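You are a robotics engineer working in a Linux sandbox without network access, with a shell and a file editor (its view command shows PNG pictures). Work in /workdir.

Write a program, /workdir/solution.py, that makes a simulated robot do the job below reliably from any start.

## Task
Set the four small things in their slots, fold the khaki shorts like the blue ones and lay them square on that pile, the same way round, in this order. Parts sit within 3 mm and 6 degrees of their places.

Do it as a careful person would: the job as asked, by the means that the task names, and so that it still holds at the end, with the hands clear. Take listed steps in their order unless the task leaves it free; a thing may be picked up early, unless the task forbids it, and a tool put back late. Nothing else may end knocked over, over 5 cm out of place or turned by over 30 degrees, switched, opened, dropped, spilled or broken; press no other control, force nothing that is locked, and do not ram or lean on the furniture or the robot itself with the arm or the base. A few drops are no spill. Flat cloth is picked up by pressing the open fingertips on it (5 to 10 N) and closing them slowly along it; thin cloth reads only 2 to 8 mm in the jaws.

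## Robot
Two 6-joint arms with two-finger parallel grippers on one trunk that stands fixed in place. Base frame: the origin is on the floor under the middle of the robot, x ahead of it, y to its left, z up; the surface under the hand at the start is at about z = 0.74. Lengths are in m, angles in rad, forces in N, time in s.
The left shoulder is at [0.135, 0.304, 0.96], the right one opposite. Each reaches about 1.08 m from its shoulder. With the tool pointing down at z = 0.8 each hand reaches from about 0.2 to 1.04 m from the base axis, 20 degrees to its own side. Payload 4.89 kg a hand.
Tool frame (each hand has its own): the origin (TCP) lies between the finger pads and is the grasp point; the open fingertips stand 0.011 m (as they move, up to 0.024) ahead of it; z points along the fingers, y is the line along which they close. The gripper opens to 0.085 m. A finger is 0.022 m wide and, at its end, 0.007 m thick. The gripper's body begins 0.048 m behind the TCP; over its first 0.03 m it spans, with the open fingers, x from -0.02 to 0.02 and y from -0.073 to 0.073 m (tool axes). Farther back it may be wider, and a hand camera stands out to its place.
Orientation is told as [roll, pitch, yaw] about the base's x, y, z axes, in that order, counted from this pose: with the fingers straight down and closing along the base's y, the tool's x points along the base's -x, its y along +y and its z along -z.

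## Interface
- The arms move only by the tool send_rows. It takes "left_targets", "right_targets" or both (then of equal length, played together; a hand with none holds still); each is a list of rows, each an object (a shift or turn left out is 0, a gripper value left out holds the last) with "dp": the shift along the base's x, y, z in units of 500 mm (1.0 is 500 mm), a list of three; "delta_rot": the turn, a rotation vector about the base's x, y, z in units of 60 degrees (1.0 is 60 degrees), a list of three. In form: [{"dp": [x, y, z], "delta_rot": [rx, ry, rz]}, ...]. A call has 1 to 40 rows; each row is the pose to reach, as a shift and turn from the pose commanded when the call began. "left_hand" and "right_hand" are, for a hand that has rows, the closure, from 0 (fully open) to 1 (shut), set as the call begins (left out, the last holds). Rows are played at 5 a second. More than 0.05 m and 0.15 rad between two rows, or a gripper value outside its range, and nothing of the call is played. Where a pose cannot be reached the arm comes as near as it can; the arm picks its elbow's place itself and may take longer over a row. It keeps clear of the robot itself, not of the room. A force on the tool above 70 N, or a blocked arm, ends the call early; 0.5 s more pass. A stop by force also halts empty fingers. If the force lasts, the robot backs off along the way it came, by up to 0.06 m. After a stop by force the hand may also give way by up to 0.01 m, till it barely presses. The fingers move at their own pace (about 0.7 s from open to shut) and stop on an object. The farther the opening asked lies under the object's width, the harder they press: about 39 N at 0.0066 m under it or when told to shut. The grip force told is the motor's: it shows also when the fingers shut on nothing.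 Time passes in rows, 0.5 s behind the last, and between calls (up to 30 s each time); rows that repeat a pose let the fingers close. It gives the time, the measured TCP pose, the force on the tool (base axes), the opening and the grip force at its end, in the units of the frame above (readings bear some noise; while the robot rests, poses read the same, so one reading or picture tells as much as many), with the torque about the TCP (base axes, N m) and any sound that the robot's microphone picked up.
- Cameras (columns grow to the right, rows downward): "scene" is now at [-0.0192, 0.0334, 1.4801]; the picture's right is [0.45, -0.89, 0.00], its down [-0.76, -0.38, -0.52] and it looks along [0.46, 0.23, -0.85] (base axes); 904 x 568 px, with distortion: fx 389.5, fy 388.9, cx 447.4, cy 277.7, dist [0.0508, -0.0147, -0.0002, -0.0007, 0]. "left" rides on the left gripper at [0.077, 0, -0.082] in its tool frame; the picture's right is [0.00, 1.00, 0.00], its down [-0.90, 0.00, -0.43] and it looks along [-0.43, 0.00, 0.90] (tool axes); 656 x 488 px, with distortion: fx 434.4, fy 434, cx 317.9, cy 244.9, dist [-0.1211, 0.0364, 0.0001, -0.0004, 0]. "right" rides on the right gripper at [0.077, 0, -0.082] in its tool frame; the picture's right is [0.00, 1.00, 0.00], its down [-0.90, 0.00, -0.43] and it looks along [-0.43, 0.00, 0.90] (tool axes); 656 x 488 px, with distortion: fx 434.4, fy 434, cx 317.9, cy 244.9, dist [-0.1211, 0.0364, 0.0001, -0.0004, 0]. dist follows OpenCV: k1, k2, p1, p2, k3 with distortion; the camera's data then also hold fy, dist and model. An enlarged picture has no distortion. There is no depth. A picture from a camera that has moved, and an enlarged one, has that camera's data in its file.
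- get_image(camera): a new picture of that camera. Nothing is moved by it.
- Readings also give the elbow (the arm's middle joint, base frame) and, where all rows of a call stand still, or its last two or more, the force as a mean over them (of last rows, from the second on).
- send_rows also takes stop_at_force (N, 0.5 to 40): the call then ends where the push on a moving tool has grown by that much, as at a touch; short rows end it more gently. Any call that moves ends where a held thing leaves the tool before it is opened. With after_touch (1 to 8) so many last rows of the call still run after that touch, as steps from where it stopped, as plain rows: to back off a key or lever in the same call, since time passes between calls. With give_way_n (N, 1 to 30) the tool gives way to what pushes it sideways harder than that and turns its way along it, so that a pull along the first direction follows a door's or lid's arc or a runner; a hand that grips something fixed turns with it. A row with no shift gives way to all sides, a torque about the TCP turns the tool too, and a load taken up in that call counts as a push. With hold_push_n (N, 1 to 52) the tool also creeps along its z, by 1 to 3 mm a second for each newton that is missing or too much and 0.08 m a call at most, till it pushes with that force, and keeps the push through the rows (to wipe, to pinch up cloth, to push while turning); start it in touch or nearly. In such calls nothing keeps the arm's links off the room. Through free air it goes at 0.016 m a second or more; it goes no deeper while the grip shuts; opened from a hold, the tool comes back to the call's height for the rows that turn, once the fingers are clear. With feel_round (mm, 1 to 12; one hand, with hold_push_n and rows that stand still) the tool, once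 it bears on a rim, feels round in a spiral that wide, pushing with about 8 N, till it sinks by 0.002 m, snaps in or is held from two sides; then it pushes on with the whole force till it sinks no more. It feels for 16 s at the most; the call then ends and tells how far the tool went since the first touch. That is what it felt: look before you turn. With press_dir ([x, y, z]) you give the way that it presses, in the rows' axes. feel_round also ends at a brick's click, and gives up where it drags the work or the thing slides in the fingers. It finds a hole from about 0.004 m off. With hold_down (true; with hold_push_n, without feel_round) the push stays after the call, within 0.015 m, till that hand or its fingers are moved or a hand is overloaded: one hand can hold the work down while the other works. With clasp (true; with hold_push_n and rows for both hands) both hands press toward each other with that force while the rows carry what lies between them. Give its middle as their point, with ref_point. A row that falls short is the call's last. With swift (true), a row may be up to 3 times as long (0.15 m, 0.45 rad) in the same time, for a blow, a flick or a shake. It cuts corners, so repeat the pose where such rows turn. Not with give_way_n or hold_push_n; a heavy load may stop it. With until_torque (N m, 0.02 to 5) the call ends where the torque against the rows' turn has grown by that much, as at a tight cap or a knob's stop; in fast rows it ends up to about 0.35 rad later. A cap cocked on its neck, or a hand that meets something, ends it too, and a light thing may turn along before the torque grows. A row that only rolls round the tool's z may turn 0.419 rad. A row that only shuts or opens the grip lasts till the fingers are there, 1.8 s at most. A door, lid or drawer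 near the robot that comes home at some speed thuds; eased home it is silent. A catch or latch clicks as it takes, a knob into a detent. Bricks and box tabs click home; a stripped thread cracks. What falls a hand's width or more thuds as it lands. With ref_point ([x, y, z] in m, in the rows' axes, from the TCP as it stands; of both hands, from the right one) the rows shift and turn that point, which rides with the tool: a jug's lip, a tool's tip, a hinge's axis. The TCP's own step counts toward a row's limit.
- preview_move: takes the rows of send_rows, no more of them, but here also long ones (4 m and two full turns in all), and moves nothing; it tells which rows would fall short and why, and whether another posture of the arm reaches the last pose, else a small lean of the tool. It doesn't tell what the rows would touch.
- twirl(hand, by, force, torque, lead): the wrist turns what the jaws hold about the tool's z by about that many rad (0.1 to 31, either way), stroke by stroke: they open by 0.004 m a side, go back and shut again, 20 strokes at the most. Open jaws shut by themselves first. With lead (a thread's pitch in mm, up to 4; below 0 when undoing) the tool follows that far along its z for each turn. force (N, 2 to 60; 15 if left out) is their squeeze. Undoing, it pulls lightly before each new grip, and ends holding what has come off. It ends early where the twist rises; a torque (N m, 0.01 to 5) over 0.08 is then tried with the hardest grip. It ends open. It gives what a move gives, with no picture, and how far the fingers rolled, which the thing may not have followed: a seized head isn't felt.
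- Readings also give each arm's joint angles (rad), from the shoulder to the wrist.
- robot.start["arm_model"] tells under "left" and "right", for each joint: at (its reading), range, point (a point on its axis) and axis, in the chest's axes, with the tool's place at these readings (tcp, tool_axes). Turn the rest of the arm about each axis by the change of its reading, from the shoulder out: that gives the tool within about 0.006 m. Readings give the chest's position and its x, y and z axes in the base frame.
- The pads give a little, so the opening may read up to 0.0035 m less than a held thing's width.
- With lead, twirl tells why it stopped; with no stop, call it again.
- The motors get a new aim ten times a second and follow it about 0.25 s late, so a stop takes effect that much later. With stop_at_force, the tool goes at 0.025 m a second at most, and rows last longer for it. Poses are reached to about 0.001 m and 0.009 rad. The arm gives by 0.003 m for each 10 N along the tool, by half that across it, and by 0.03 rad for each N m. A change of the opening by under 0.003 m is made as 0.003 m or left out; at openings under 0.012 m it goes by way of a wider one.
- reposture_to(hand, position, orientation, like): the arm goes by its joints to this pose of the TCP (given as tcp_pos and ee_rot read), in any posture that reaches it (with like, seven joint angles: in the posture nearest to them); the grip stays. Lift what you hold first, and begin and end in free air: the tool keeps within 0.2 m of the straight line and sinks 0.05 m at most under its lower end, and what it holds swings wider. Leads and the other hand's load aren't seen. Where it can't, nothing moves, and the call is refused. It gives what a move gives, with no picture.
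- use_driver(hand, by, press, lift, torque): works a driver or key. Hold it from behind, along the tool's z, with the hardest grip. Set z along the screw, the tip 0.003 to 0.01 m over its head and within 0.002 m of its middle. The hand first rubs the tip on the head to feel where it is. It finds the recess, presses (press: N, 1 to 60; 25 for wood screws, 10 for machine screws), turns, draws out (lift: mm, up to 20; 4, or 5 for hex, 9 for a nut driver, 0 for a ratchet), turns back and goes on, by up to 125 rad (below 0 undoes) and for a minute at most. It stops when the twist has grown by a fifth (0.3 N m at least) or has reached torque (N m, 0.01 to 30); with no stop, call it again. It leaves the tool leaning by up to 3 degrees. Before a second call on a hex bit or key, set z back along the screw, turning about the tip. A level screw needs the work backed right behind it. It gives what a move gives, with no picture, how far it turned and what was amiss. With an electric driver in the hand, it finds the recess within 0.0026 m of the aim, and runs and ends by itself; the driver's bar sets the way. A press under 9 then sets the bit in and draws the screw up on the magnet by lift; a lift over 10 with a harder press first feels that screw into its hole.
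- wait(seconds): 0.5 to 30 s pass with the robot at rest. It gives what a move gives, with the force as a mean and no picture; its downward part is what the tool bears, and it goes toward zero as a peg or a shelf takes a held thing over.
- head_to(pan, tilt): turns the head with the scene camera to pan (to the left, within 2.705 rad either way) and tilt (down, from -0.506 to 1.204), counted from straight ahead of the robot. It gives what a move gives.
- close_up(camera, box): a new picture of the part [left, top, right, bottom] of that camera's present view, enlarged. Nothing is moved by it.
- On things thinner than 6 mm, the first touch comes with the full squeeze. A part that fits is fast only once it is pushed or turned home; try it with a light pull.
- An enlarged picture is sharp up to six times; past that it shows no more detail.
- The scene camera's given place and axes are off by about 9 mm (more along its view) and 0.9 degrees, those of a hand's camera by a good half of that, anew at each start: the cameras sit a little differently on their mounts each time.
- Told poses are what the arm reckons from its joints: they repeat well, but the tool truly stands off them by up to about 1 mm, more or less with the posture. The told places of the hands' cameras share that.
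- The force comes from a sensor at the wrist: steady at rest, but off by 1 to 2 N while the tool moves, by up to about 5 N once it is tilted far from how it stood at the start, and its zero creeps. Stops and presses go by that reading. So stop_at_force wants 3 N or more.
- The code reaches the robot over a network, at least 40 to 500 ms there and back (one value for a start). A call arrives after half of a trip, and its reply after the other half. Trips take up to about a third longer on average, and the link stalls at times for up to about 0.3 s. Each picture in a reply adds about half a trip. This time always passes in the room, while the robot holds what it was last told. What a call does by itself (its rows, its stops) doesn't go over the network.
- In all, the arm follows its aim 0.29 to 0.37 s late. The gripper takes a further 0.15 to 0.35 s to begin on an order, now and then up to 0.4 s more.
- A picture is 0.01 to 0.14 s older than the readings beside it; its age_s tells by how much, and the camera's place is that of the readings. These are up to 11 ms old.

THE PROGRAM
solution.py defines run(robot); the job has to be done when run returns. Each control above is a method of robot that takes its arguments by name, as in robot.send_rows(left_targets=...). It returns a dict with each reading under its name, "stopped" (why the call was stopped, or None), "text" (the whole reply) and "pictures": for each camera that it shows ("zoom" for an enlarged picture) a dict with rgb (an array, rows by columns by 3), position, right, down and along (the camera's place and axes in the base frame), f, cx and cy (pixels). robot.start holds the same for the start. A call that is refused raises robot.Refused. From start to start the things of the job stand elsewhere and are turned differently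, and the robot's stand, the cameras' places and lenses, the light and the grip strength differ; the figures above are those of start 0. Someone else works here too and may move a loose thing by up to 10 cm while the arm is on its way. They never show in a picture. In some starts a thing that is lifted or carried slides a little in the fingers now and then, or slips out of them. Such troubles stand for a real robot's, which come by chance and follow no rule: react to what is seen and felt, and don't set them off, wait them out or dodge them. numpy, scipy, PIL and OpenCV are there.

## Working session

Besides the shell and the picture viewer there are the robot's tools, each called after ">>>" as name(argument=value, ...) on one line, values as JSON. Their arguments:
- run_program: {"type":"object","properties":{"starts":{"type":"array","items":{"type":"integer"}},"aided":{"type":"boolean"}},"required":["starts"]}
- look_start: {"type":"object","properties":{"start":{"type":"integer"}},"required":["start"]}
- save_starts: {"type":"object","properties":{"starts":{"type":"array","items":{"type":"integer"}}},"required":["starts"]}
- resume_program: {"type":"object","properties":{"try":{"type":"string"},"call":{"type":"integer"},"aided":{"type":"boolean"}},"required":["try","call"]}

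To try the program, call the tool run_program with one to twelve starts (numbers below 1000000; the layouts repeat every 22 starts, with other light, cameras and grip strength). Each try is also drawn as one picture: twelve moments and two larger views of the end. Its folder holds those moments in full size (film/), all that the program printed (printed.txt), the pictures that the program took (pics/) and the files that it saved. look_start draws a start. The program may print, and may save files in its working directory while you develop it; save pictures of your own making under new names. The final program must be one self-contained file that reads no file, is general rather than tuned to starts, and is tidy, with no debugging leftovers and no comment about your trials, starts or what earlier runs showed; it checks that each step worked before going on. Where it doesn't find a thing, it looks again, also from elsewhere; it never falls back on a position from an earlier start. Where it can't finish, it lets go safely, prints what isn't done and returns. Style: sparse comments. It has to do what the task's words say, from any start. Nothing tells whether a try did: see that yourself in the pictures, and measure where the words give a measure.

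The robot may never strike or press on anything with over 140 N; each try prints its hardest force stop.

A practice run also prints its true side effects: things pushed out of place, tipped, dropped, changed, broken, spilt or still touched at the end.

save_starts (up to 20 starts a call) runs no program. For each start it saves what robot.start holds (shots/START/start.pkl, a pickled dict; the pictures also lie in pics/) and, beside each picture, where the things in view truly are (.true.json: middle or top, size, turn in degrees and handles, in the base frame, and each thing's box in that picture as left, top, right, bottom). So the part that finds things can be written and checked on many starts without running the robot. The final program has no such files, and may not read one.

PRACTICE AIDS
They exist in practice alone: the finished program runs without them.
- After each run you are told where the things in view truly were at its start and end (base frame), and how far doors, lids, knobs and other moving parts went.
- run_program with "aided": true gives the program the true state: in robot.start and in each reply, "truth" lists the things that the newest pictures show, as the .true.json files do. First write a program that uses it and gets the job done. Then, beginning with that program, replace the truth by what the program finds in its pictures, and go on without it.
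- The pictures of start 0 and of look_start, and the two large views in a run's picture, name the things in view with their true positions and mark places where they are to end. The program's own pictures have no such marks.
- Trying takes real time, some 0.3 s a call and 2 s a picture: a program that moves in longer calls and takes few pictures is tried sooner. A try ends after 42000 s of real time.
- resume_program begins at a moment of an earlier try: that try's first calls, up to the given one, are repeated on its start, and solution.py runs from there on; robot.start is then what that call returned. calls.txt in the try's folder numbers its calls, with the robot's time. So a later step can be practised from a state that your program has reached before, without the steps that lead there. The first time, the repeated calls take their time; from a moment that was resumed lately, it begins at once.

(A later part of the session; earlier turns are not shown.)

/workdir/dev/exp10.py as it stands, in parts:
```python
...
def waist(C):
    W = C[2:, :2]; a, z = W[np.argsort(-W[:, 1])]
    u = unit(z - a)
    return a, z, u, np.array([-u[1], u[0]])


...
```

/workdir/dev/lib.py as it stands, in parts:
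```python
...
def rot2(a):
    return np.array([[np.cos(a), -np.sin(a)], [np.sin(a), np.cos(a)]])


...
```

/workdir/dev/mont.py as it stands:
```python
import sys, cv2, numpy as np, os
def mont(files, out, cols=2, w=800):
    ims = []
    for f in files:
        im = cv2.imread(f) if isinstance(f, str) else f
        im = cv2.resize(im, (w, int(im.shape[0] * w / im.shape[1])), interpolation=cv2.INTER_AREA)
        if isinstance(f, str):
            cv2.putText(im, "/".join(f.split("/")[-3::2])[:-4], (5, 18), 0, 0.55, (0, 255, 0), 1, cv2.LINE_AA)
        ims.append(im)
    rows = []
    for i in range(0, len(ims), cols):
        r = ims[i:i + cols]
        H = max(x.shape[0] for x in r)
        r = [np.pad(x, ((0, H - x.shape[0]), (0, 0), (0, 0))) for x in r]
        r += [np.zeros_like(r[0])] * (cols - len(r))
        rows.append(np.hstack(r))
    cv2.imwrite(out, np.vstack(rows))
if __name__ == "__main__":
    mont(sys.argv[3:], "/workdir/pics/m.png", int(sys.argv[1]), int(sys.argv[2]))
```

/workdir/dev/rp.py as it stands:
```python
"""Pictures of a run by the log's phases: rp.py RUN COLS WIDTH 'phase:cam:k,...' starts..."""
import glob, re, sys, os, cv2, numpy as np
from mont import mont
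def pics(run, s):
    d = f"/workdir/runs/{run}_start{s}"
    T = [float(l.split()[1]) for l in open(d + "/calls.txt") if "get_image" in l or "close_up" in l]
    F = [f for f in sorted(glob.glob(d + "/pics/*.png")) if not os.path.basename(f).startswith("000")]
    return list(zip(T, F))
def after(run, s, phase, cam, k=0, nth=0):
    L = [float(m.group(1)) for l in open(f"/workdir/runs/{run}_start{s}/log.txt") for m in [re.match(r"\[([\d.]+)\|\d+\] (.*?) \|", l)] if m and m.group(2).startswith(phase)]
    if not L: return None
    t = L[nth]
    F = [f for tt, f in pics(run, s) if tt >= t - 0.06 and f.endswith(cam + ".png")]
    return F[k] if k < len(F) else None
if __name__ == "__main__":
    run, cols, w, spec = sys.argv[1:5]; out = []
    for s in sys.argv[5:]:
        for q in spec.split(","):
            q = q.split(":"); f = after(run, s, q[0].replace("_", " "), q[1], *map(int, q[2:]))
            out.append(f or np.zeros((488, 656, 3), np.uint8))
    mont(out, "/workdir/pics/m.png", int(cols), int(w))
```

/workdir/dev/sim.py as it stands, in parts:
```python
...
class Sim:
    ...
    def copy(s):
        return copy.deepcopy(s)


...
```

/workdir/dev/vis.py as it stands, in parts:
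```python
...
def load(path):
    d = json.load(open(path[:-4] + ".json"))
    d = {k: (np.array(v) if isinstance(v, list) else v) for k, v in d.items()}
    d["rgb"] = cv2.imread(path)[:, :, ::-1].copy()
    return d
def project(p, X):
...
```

View /workdir/pics/a.png

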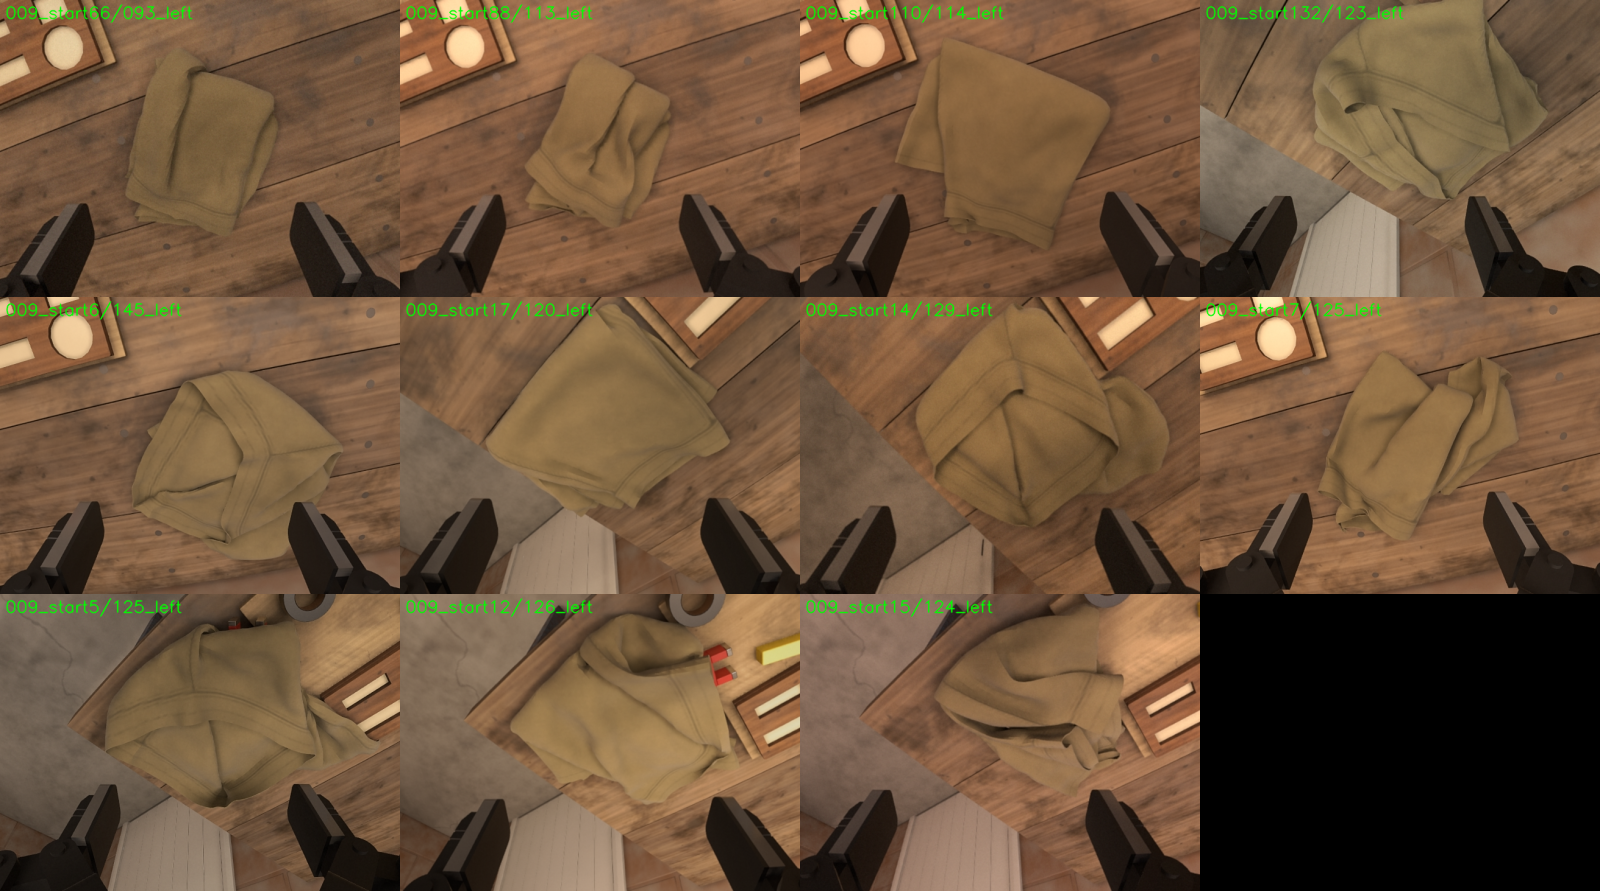

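View /workdir/pics/m.png

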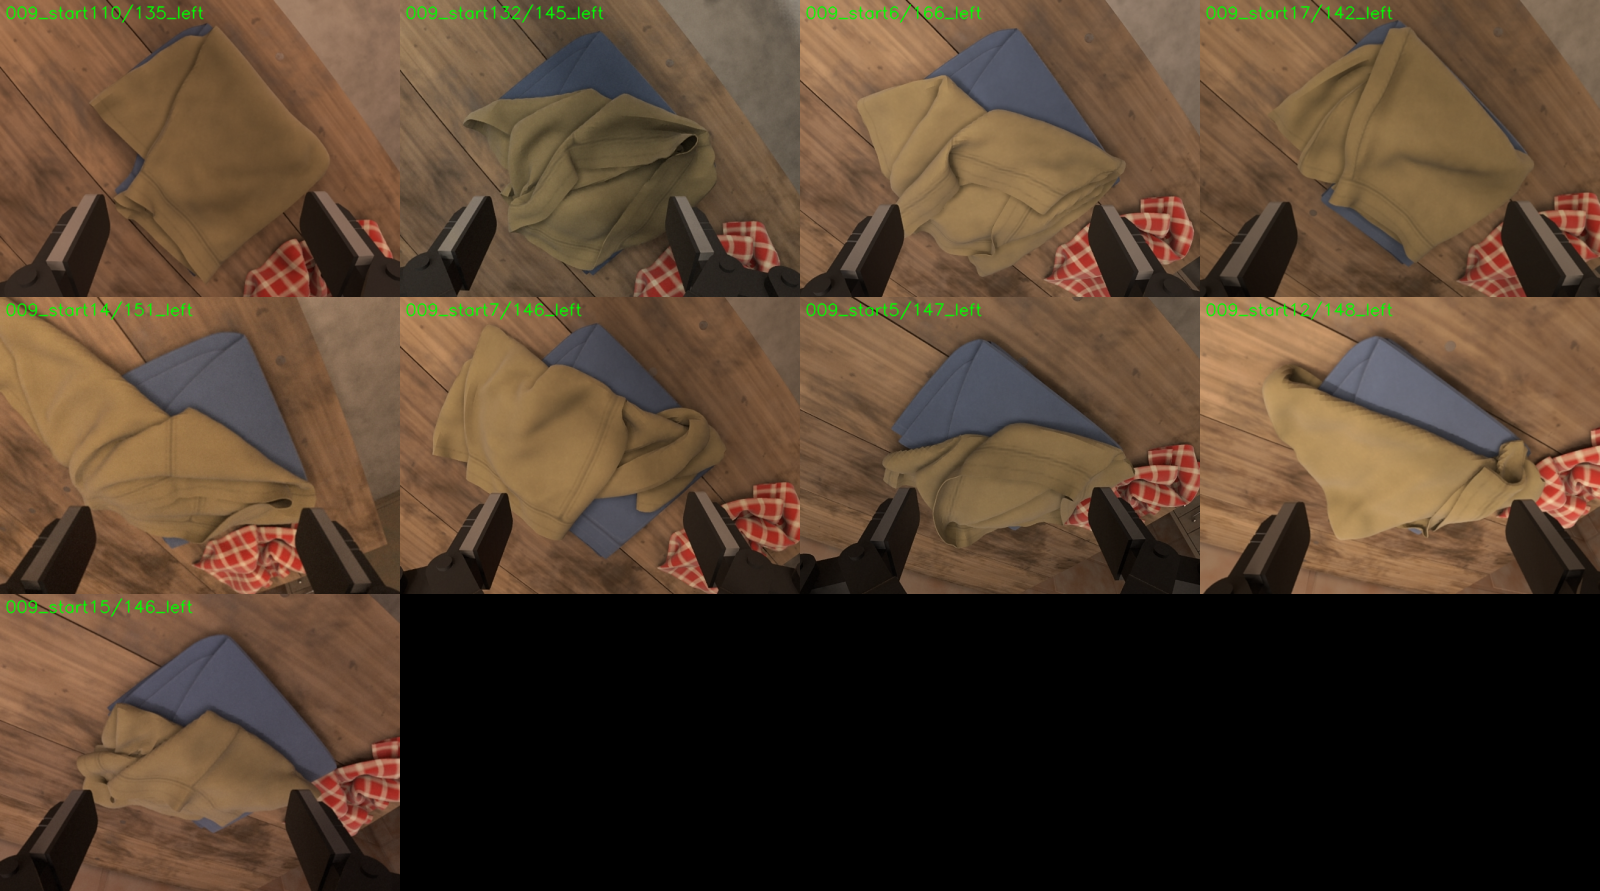

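```bash
cd /workdir/dev; python3 rp.py 009 2 656 pack:left 6 14 5 132
```

```text
(no output)
```

View /workdir/pics/m.png

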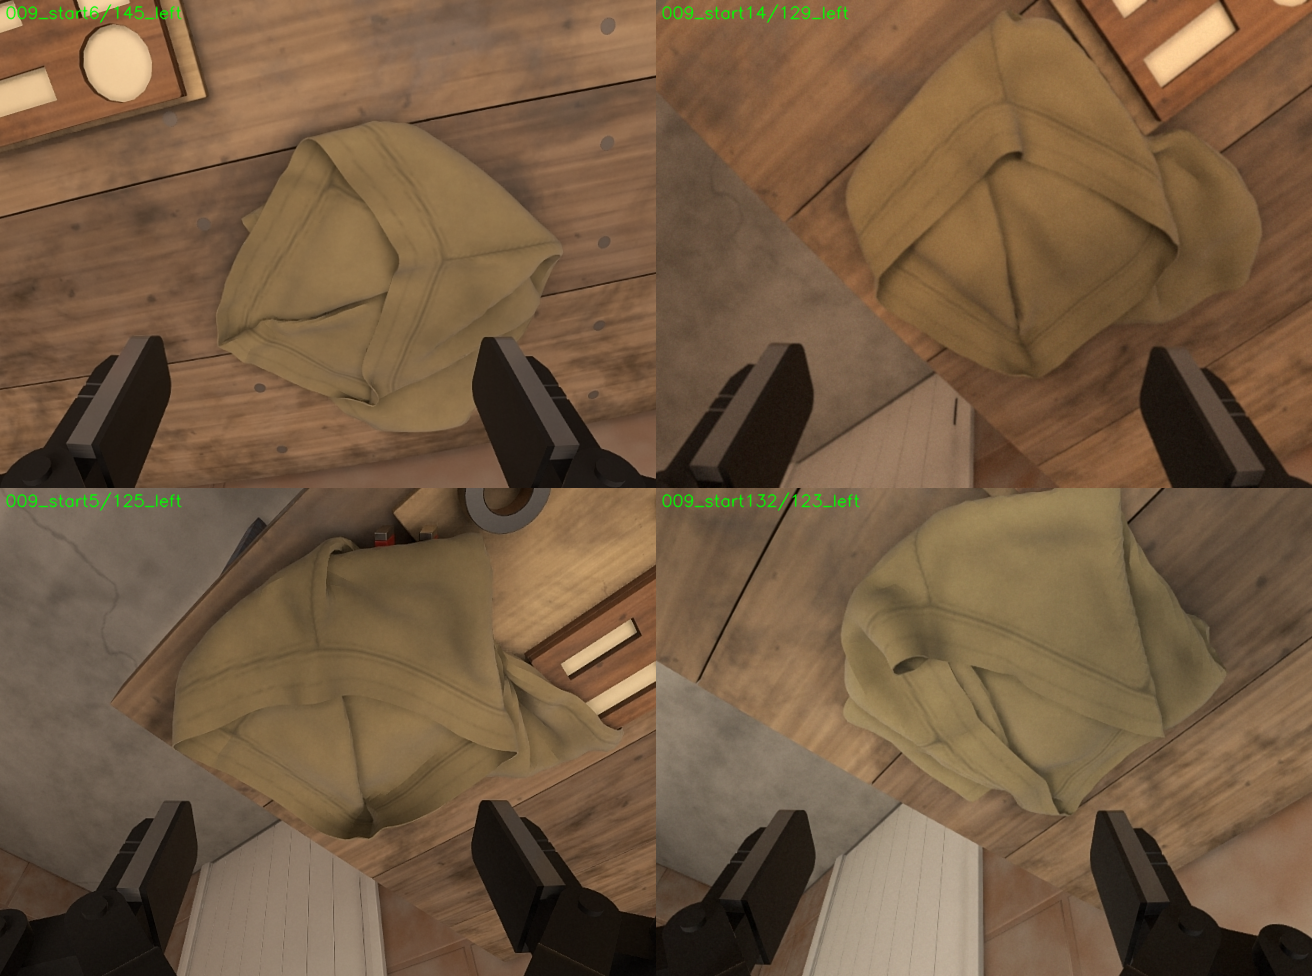

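```bash
cd /workdir
for s in 110 17; do grep -A1 "hang \||\] hang\|over site\|\] legs\|\] pack\|\] end\|lifted" runs/009_start$s/log.txt | sed -e "s/'corners.*'own_corners/own/" | cut -c1-300; done; cd dev; python3 rp.py 009 3 530 hang_:scene:0,hang:scene:0:-1,over:scene,legs:scene 110 17 >/dev/null 2>&1; python3 - <<'E'
from rp import *
out=[]
for s in (110,17):
    for f in (after("009",s,"hang","scene",0,-1),after("009",s,"over","scene"),after("009",s,"legs","scene")):
        im=cv2.imread(f); out.append(im[:420,220:720].copy())
mont(out,"/workdir/pics/m.png",3,530)
E
```

```text
[101.6|2520] lifted g | L [0.609, 0.53, 1.051] [0.3, -0.4, 0.4] 0.0851 R [0.563, 0.269, 0.815] [1.5, -0.5, -1.6] 0.0032 
   cloth ('right', 'left') {'centre': [0.719, 0.338, 0.755], own': [[0.771, 0.111, 0.745], [0.678, 0.575, 0.771], [0.565, 0.266, 0.816], [0.552, 0.239, 0.766]], 'lies_open': 0.48, 'neck': [0.527, 0.389, 0.748]}
--
[118.5|2817] lifted a | L [0.596, 0.521, 1.051] [-0.2, -1.4, 0.4] 0.0851 R [0.557, 0.269, 0.818] [1.7, 0.0, -0.6] 0.0067 
   cloth ('right', 'left') {'centre': [0.703, 0.331, 0.757], own': [[0.757, 0.108, 0.745], [0.667, 0.568, 0.771], [0.556, 0.239, 0.831], [0.541, 0.23, 0.79]], 'lies_open': 0.47, 'neck': [0.511, 0.372, 0.763]}
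--
[130.8|3376] hang | L [0.625, 0.339, 1.268] [1.4, -11.7, -1.3] 0.0019 R [0.624, 0.206, 1.263] [-0.7, 12.5, -1.5] 0.0067 
   cloth ('scene',) {'centre': [0.633, 0.241, 1.034], own': [[0.672, 0.121, 0.759], [0.628, 0.34, 0.843], [0.631, 0.178, 1.273], [0.604, 0.187, 1.232]], 'lies_open': 0.09, 'neck': [0.61, 0.349, 1.254]}
[136.5|3539] over site | L [0.906, 0.18, 1.251] [-7.7, -6.9, -0.5] 0.0019 R [0.814, 0.08, 1.25] [8.3, 9.9, -0.8] 0.0067 
   cloth ('scene',) {'centre': [0.85, 0.106, 1.019], own': [[0.785, -0.001, 0.745], [0.936, 0.144, 0.823], [0.806, 0.058, 1.256], [0.79, 0.09, 1.221]], 'lies_open': 0.09, 'neck': [0.91, 0.198, 1.236]}
[140.9|3673] legs | L [0.617, 0.47, 0.999] [-9.2, -11.7, -0.7] 0.0019 R [0.525, 0.369, 1.002] [10.6, 11.0, -0.9] 0.0064 
   cloth ('scene',) {'centre': [0.613, 0.317, 0.824], own': [[0.671, 0.052, 0.748], [0.809, 0.267, 0.748], [0.522, 0.347, 1.011], [0.481, 0.375, 0.981]], 'lies_open': 0.33, 'neck': [0.608, 0.489, 0.989]}
--
[153.5|3990] pack [0.71  0.405] -0.785 | L [0.662, 0.218, 1.052] [0.0, -1.4, -0.6] 0.0851 R [0.3, -0.751, 1.101] [0.5, -0.2, 0.7] 0.0851 
   cloth ('scene', 'left') {'centre': [0.711, 0.228, 0.755], own': [[0.672, 0.045, 0.747], [0.815, 0.27, 0.742], [0.817, 0.092, 0.748], [0.774, 0.099, 0.777]], 'lies_open': 0.29, 'neck': [0.895, 0.226, 0.761]}
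--
[176.4|4543] end | L [0.442, 0.888, 1.051] [0.6, -0.4, 0.3] 0.0848 R [0.3, -0.751, 1.101] [0.7, 0.0, 0.0] 0.0851 
   cloth ('scene', 'left') {'centre': [0.423, 0.921, 0.785], own': [[0.514, 0.738, 0.782], [0.484, 1.01, 0.775], [0.586, 0.878, 0.778], [0.549, 0.874, 0.81]], 'lies_open': 0.3, 'neck': [0.558, 1.046, 0.791]}
[157.7|3708] lifted a | L [0.662, 0.597, 1.051] [0.0, -0.4, -0.3] 0.0851 R [0.649, 0.344, 0.815] [-0.5, 1.8, -0.9] 0.0029 
   cloth ('right', 'left') {'centre': [0.823, 0.403, 0.754], own': [[0.904, 0.132, 0.746], [0.9, 0.707, 0.755], [0.665, 0.32, 0.812], [0.645, 0.305, 0.794]], 'lies_open': 0.48, 'neck': [0.635, 0.477, 0.75]}
--
[179.4|4304] hang | L [0.658, 0.401, 1.264] [-0.1, -5.6, -1.1] 0.0024 R [0.658, 0.263, 1.263] [-2.9, 8.6, -1.4] 0.0029 
   cloth ('scene',) {'centre': [0.676, 0.311, 1.011], own': [[0.745, 0.2, 0.752], [0.76, 0.284, 0.762], [0.679, 0.239, 1.239], [0.651, 0.239, 1.233]], 'lies_open': 0.08, 'neck': [0.648, 0.414, 1.256]}
[187.1|4472] over site | L [0.799, -0.076, 1.249] [0.9, -7.8, -0.6] 0.002 R [0.801, -0.211, 1.252] [-0.9, 11.4, -0.6] 0.0024 
   cloth ('scene',) {'centre': [0.814, -0.175, 0.999], own': [[0.816, -0.31, 0.741], [0.867, -0.251, 0.744], [0.814, -0.243, 1.229], [0.78, -0.231, 1.224]], 'lies_open': 0.08, 'neck': [0.794, -0.066, 1.235]}
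[192.2|4572] legs | L [0.389, -0.076, 1.001] [-0.2, -15.5, -2.7] 0.002 R [0.39, -0.211, 1.002] [1.4, 15.0, 0.4] 0.0024 
   cloth ('scene',) {'centre': [0.511, -0.171, 0.815], own': [[0.718, -0.319, 0.744], [0.748, -0.268, 0.752], [0.401, -0.238, 0.981], [0.36, -0.232, 0.967]], 'lies_open': 0.4, 'neck': [0.378, -0.064, 0.996]}
--
[204.4|4781] pack [ 0.5   -0.055] 0.0 | L [0.542, -0.099, 1.024] [0.3, 1.0, -0.2] 0.0847 R [0.3, -0.752, 1.102] [0.0, 0.2, -0.3] 0.0847 
   cloth ('scene', 'left') {'centre': [0.622, -0.169, 0.752], own': [[0.718, -0.319, 0.744], [0.749, -0.269, 0.752], [0.747, -0.233, 0.749], [0.738, -0.22, 0.783]], 'lies_open': 0.3, 'neck': [0.767, -0.057, 0.762]}
--
[221.6|5087] pack up | L [0.558, -0.098, 1.189] [-0.3, 1.4, -2.6] 0.0084 R [0.301, -0.752, 1.102] [-0.4, -0.2, -0.2] 0.0847 
   cloth ('scene',) {'centre': [0.587, -0.134, 1.046], own': [[0.566, -0.144, 0.842], [0.649, -0.171, 0.899], [0.641, -0.147, 0.936], [0.671, -0.138, 0.966]], 'lies_open': 0.12, 'neck': [0.65, -0.014, 1.018]}
--
[246.8|5629] end | L [0.522, 0.882, 1.044] [-0.7, 0.4, -0.1] 0.0851 R [0.301, -0.753, 1.102] [-0.7, -0.2, -0.2] 0.0847 
   cloth ('scene', 'left') {'centre': [0.55, 0.949, 0.787], own': [[0.654, 0.775, 0.768], [0.678, 0.846, 0.785], [0.666, 0.894, 0.784], [0.661, 0.916, 0.815]], 'lies_open': 0.28, 'neck': [0.669, 1.074, 0.788]}
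```

View /workdir/pics/m.png

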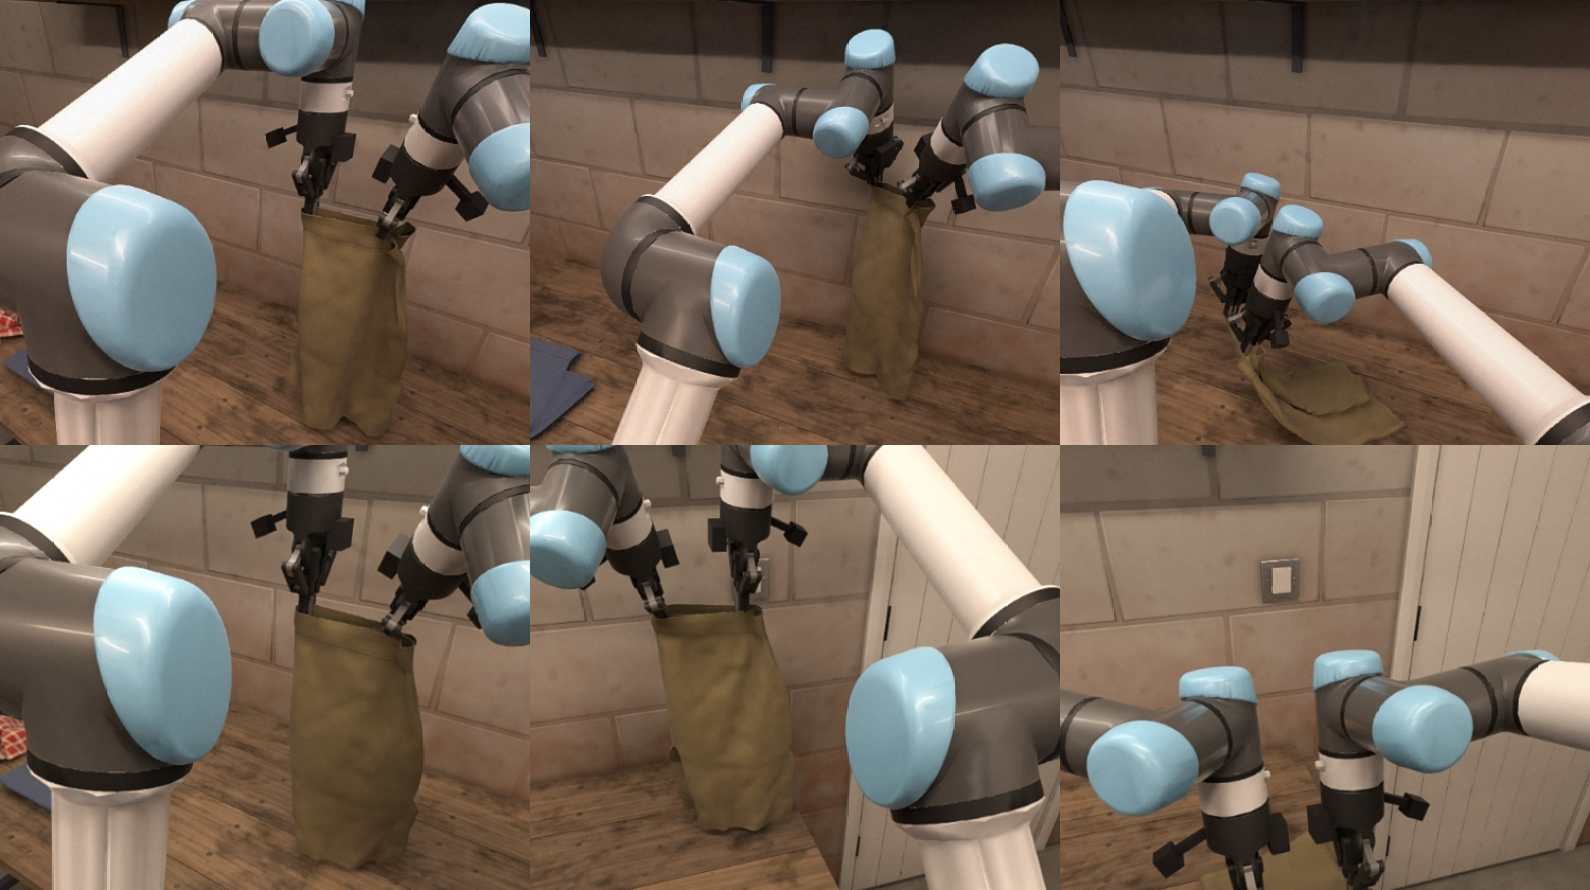

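```bash
cd /workdir/dev; python3 - <<'E'
from rp import *
from vis import *
from lib import rot2
def top(p,c,yaw,z,span=.5,res=.001):
    n=int(span/res); g=(np.arange(n)-n/2)*res
    L=np.stack(np.broadcast_arrays(-g[:,None],-g[None,:]),-1)@rot2(yaw).T+c
    uv=project(p,np.concatenate([L,np.full((n,n,1),z)],-1)).astype(np.float32)
    return cv2.remap(p["rgb"],uv[...,0],uv[...,1],cv2.INTER_LINEAR)[...,::-1].copy()
out=[]
for s,c,yaw,K,ky in ((110,(.44,.884),4,(.71,.405),-.785),(17,(.572,.93),2,(.5,-.055),0)):
    F=pics("009",s)
    a=top(load(F[0][1]),np.array(c),np.radians(yaw),.772); 
    b=top(load(after("009",s,"end","left")),np.array(c),np.radians(yaw),.785)
    d=top(load(after("009",s,"pack","left")),np.array(K)+rot2(ky)@[.136,-.15],ky,.755)
    for im in (a,b,d): cv2.rectangle(im,(250-158,250-139),(250+158,250+139),(0,255,0))
    out+=[a,d,b]
mont(out,"/workdir/pics/m.png",3,500)
E
```

```text
(no output)
```

View /workdir/pics/m.png

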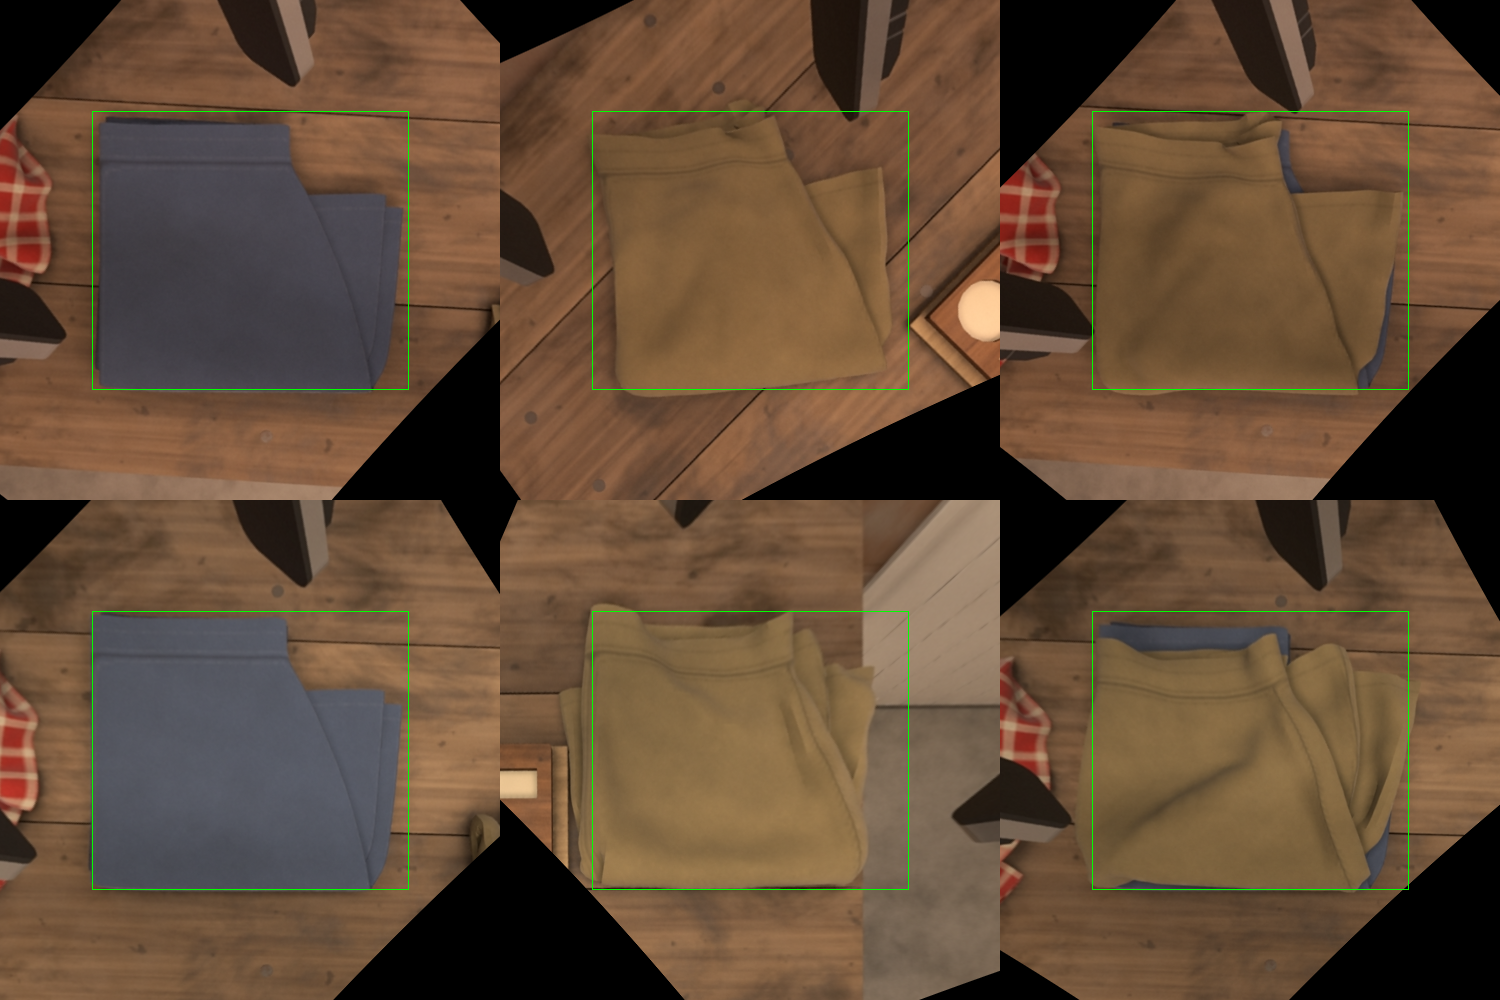

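```bash
cd /workdir/dev; python3 - <<'E'
from rp import *
out=[]
for s in (66,88,17,14):
    for f in (after("009",s,"touch left","left"),after("009",s,"pinch left","left"),after("009",s,"folded","left")):
        im=cv2.imread(f); im=im[130:470,130:510].copy(); cv2.putText(im,str(s),(5,15),0,.5,(0,255,0)); out.append(im)
mont(out,"/workdir/pics/m.png",6,266)
out=[]
for s,n in ((66,0),(17,0),(7,0),(6,1),(14,0),(5,0)):
    for f in (after("009",s,"touch right","right",0,n),after("009",s,"pinch right","right",0,n),after("009",s,"lifted","right",0,n)):
        im=cv2.imread(f); im=im[130:470,130:510].copy(); cv2.putText(im,str(s),(5,15),0,.5,(0,255,0)); out.append(im)
mont(out,"/workdir/pics/a.png",6,266)
a=cv2.imread("/workdir/pics/m.png"); b=cv2.imread("/workdir/pics/a.png"); cv2.imwrite("/workdir/pics/m.png",np.vstack([a,b]))
E
```

```text
(no output)
```

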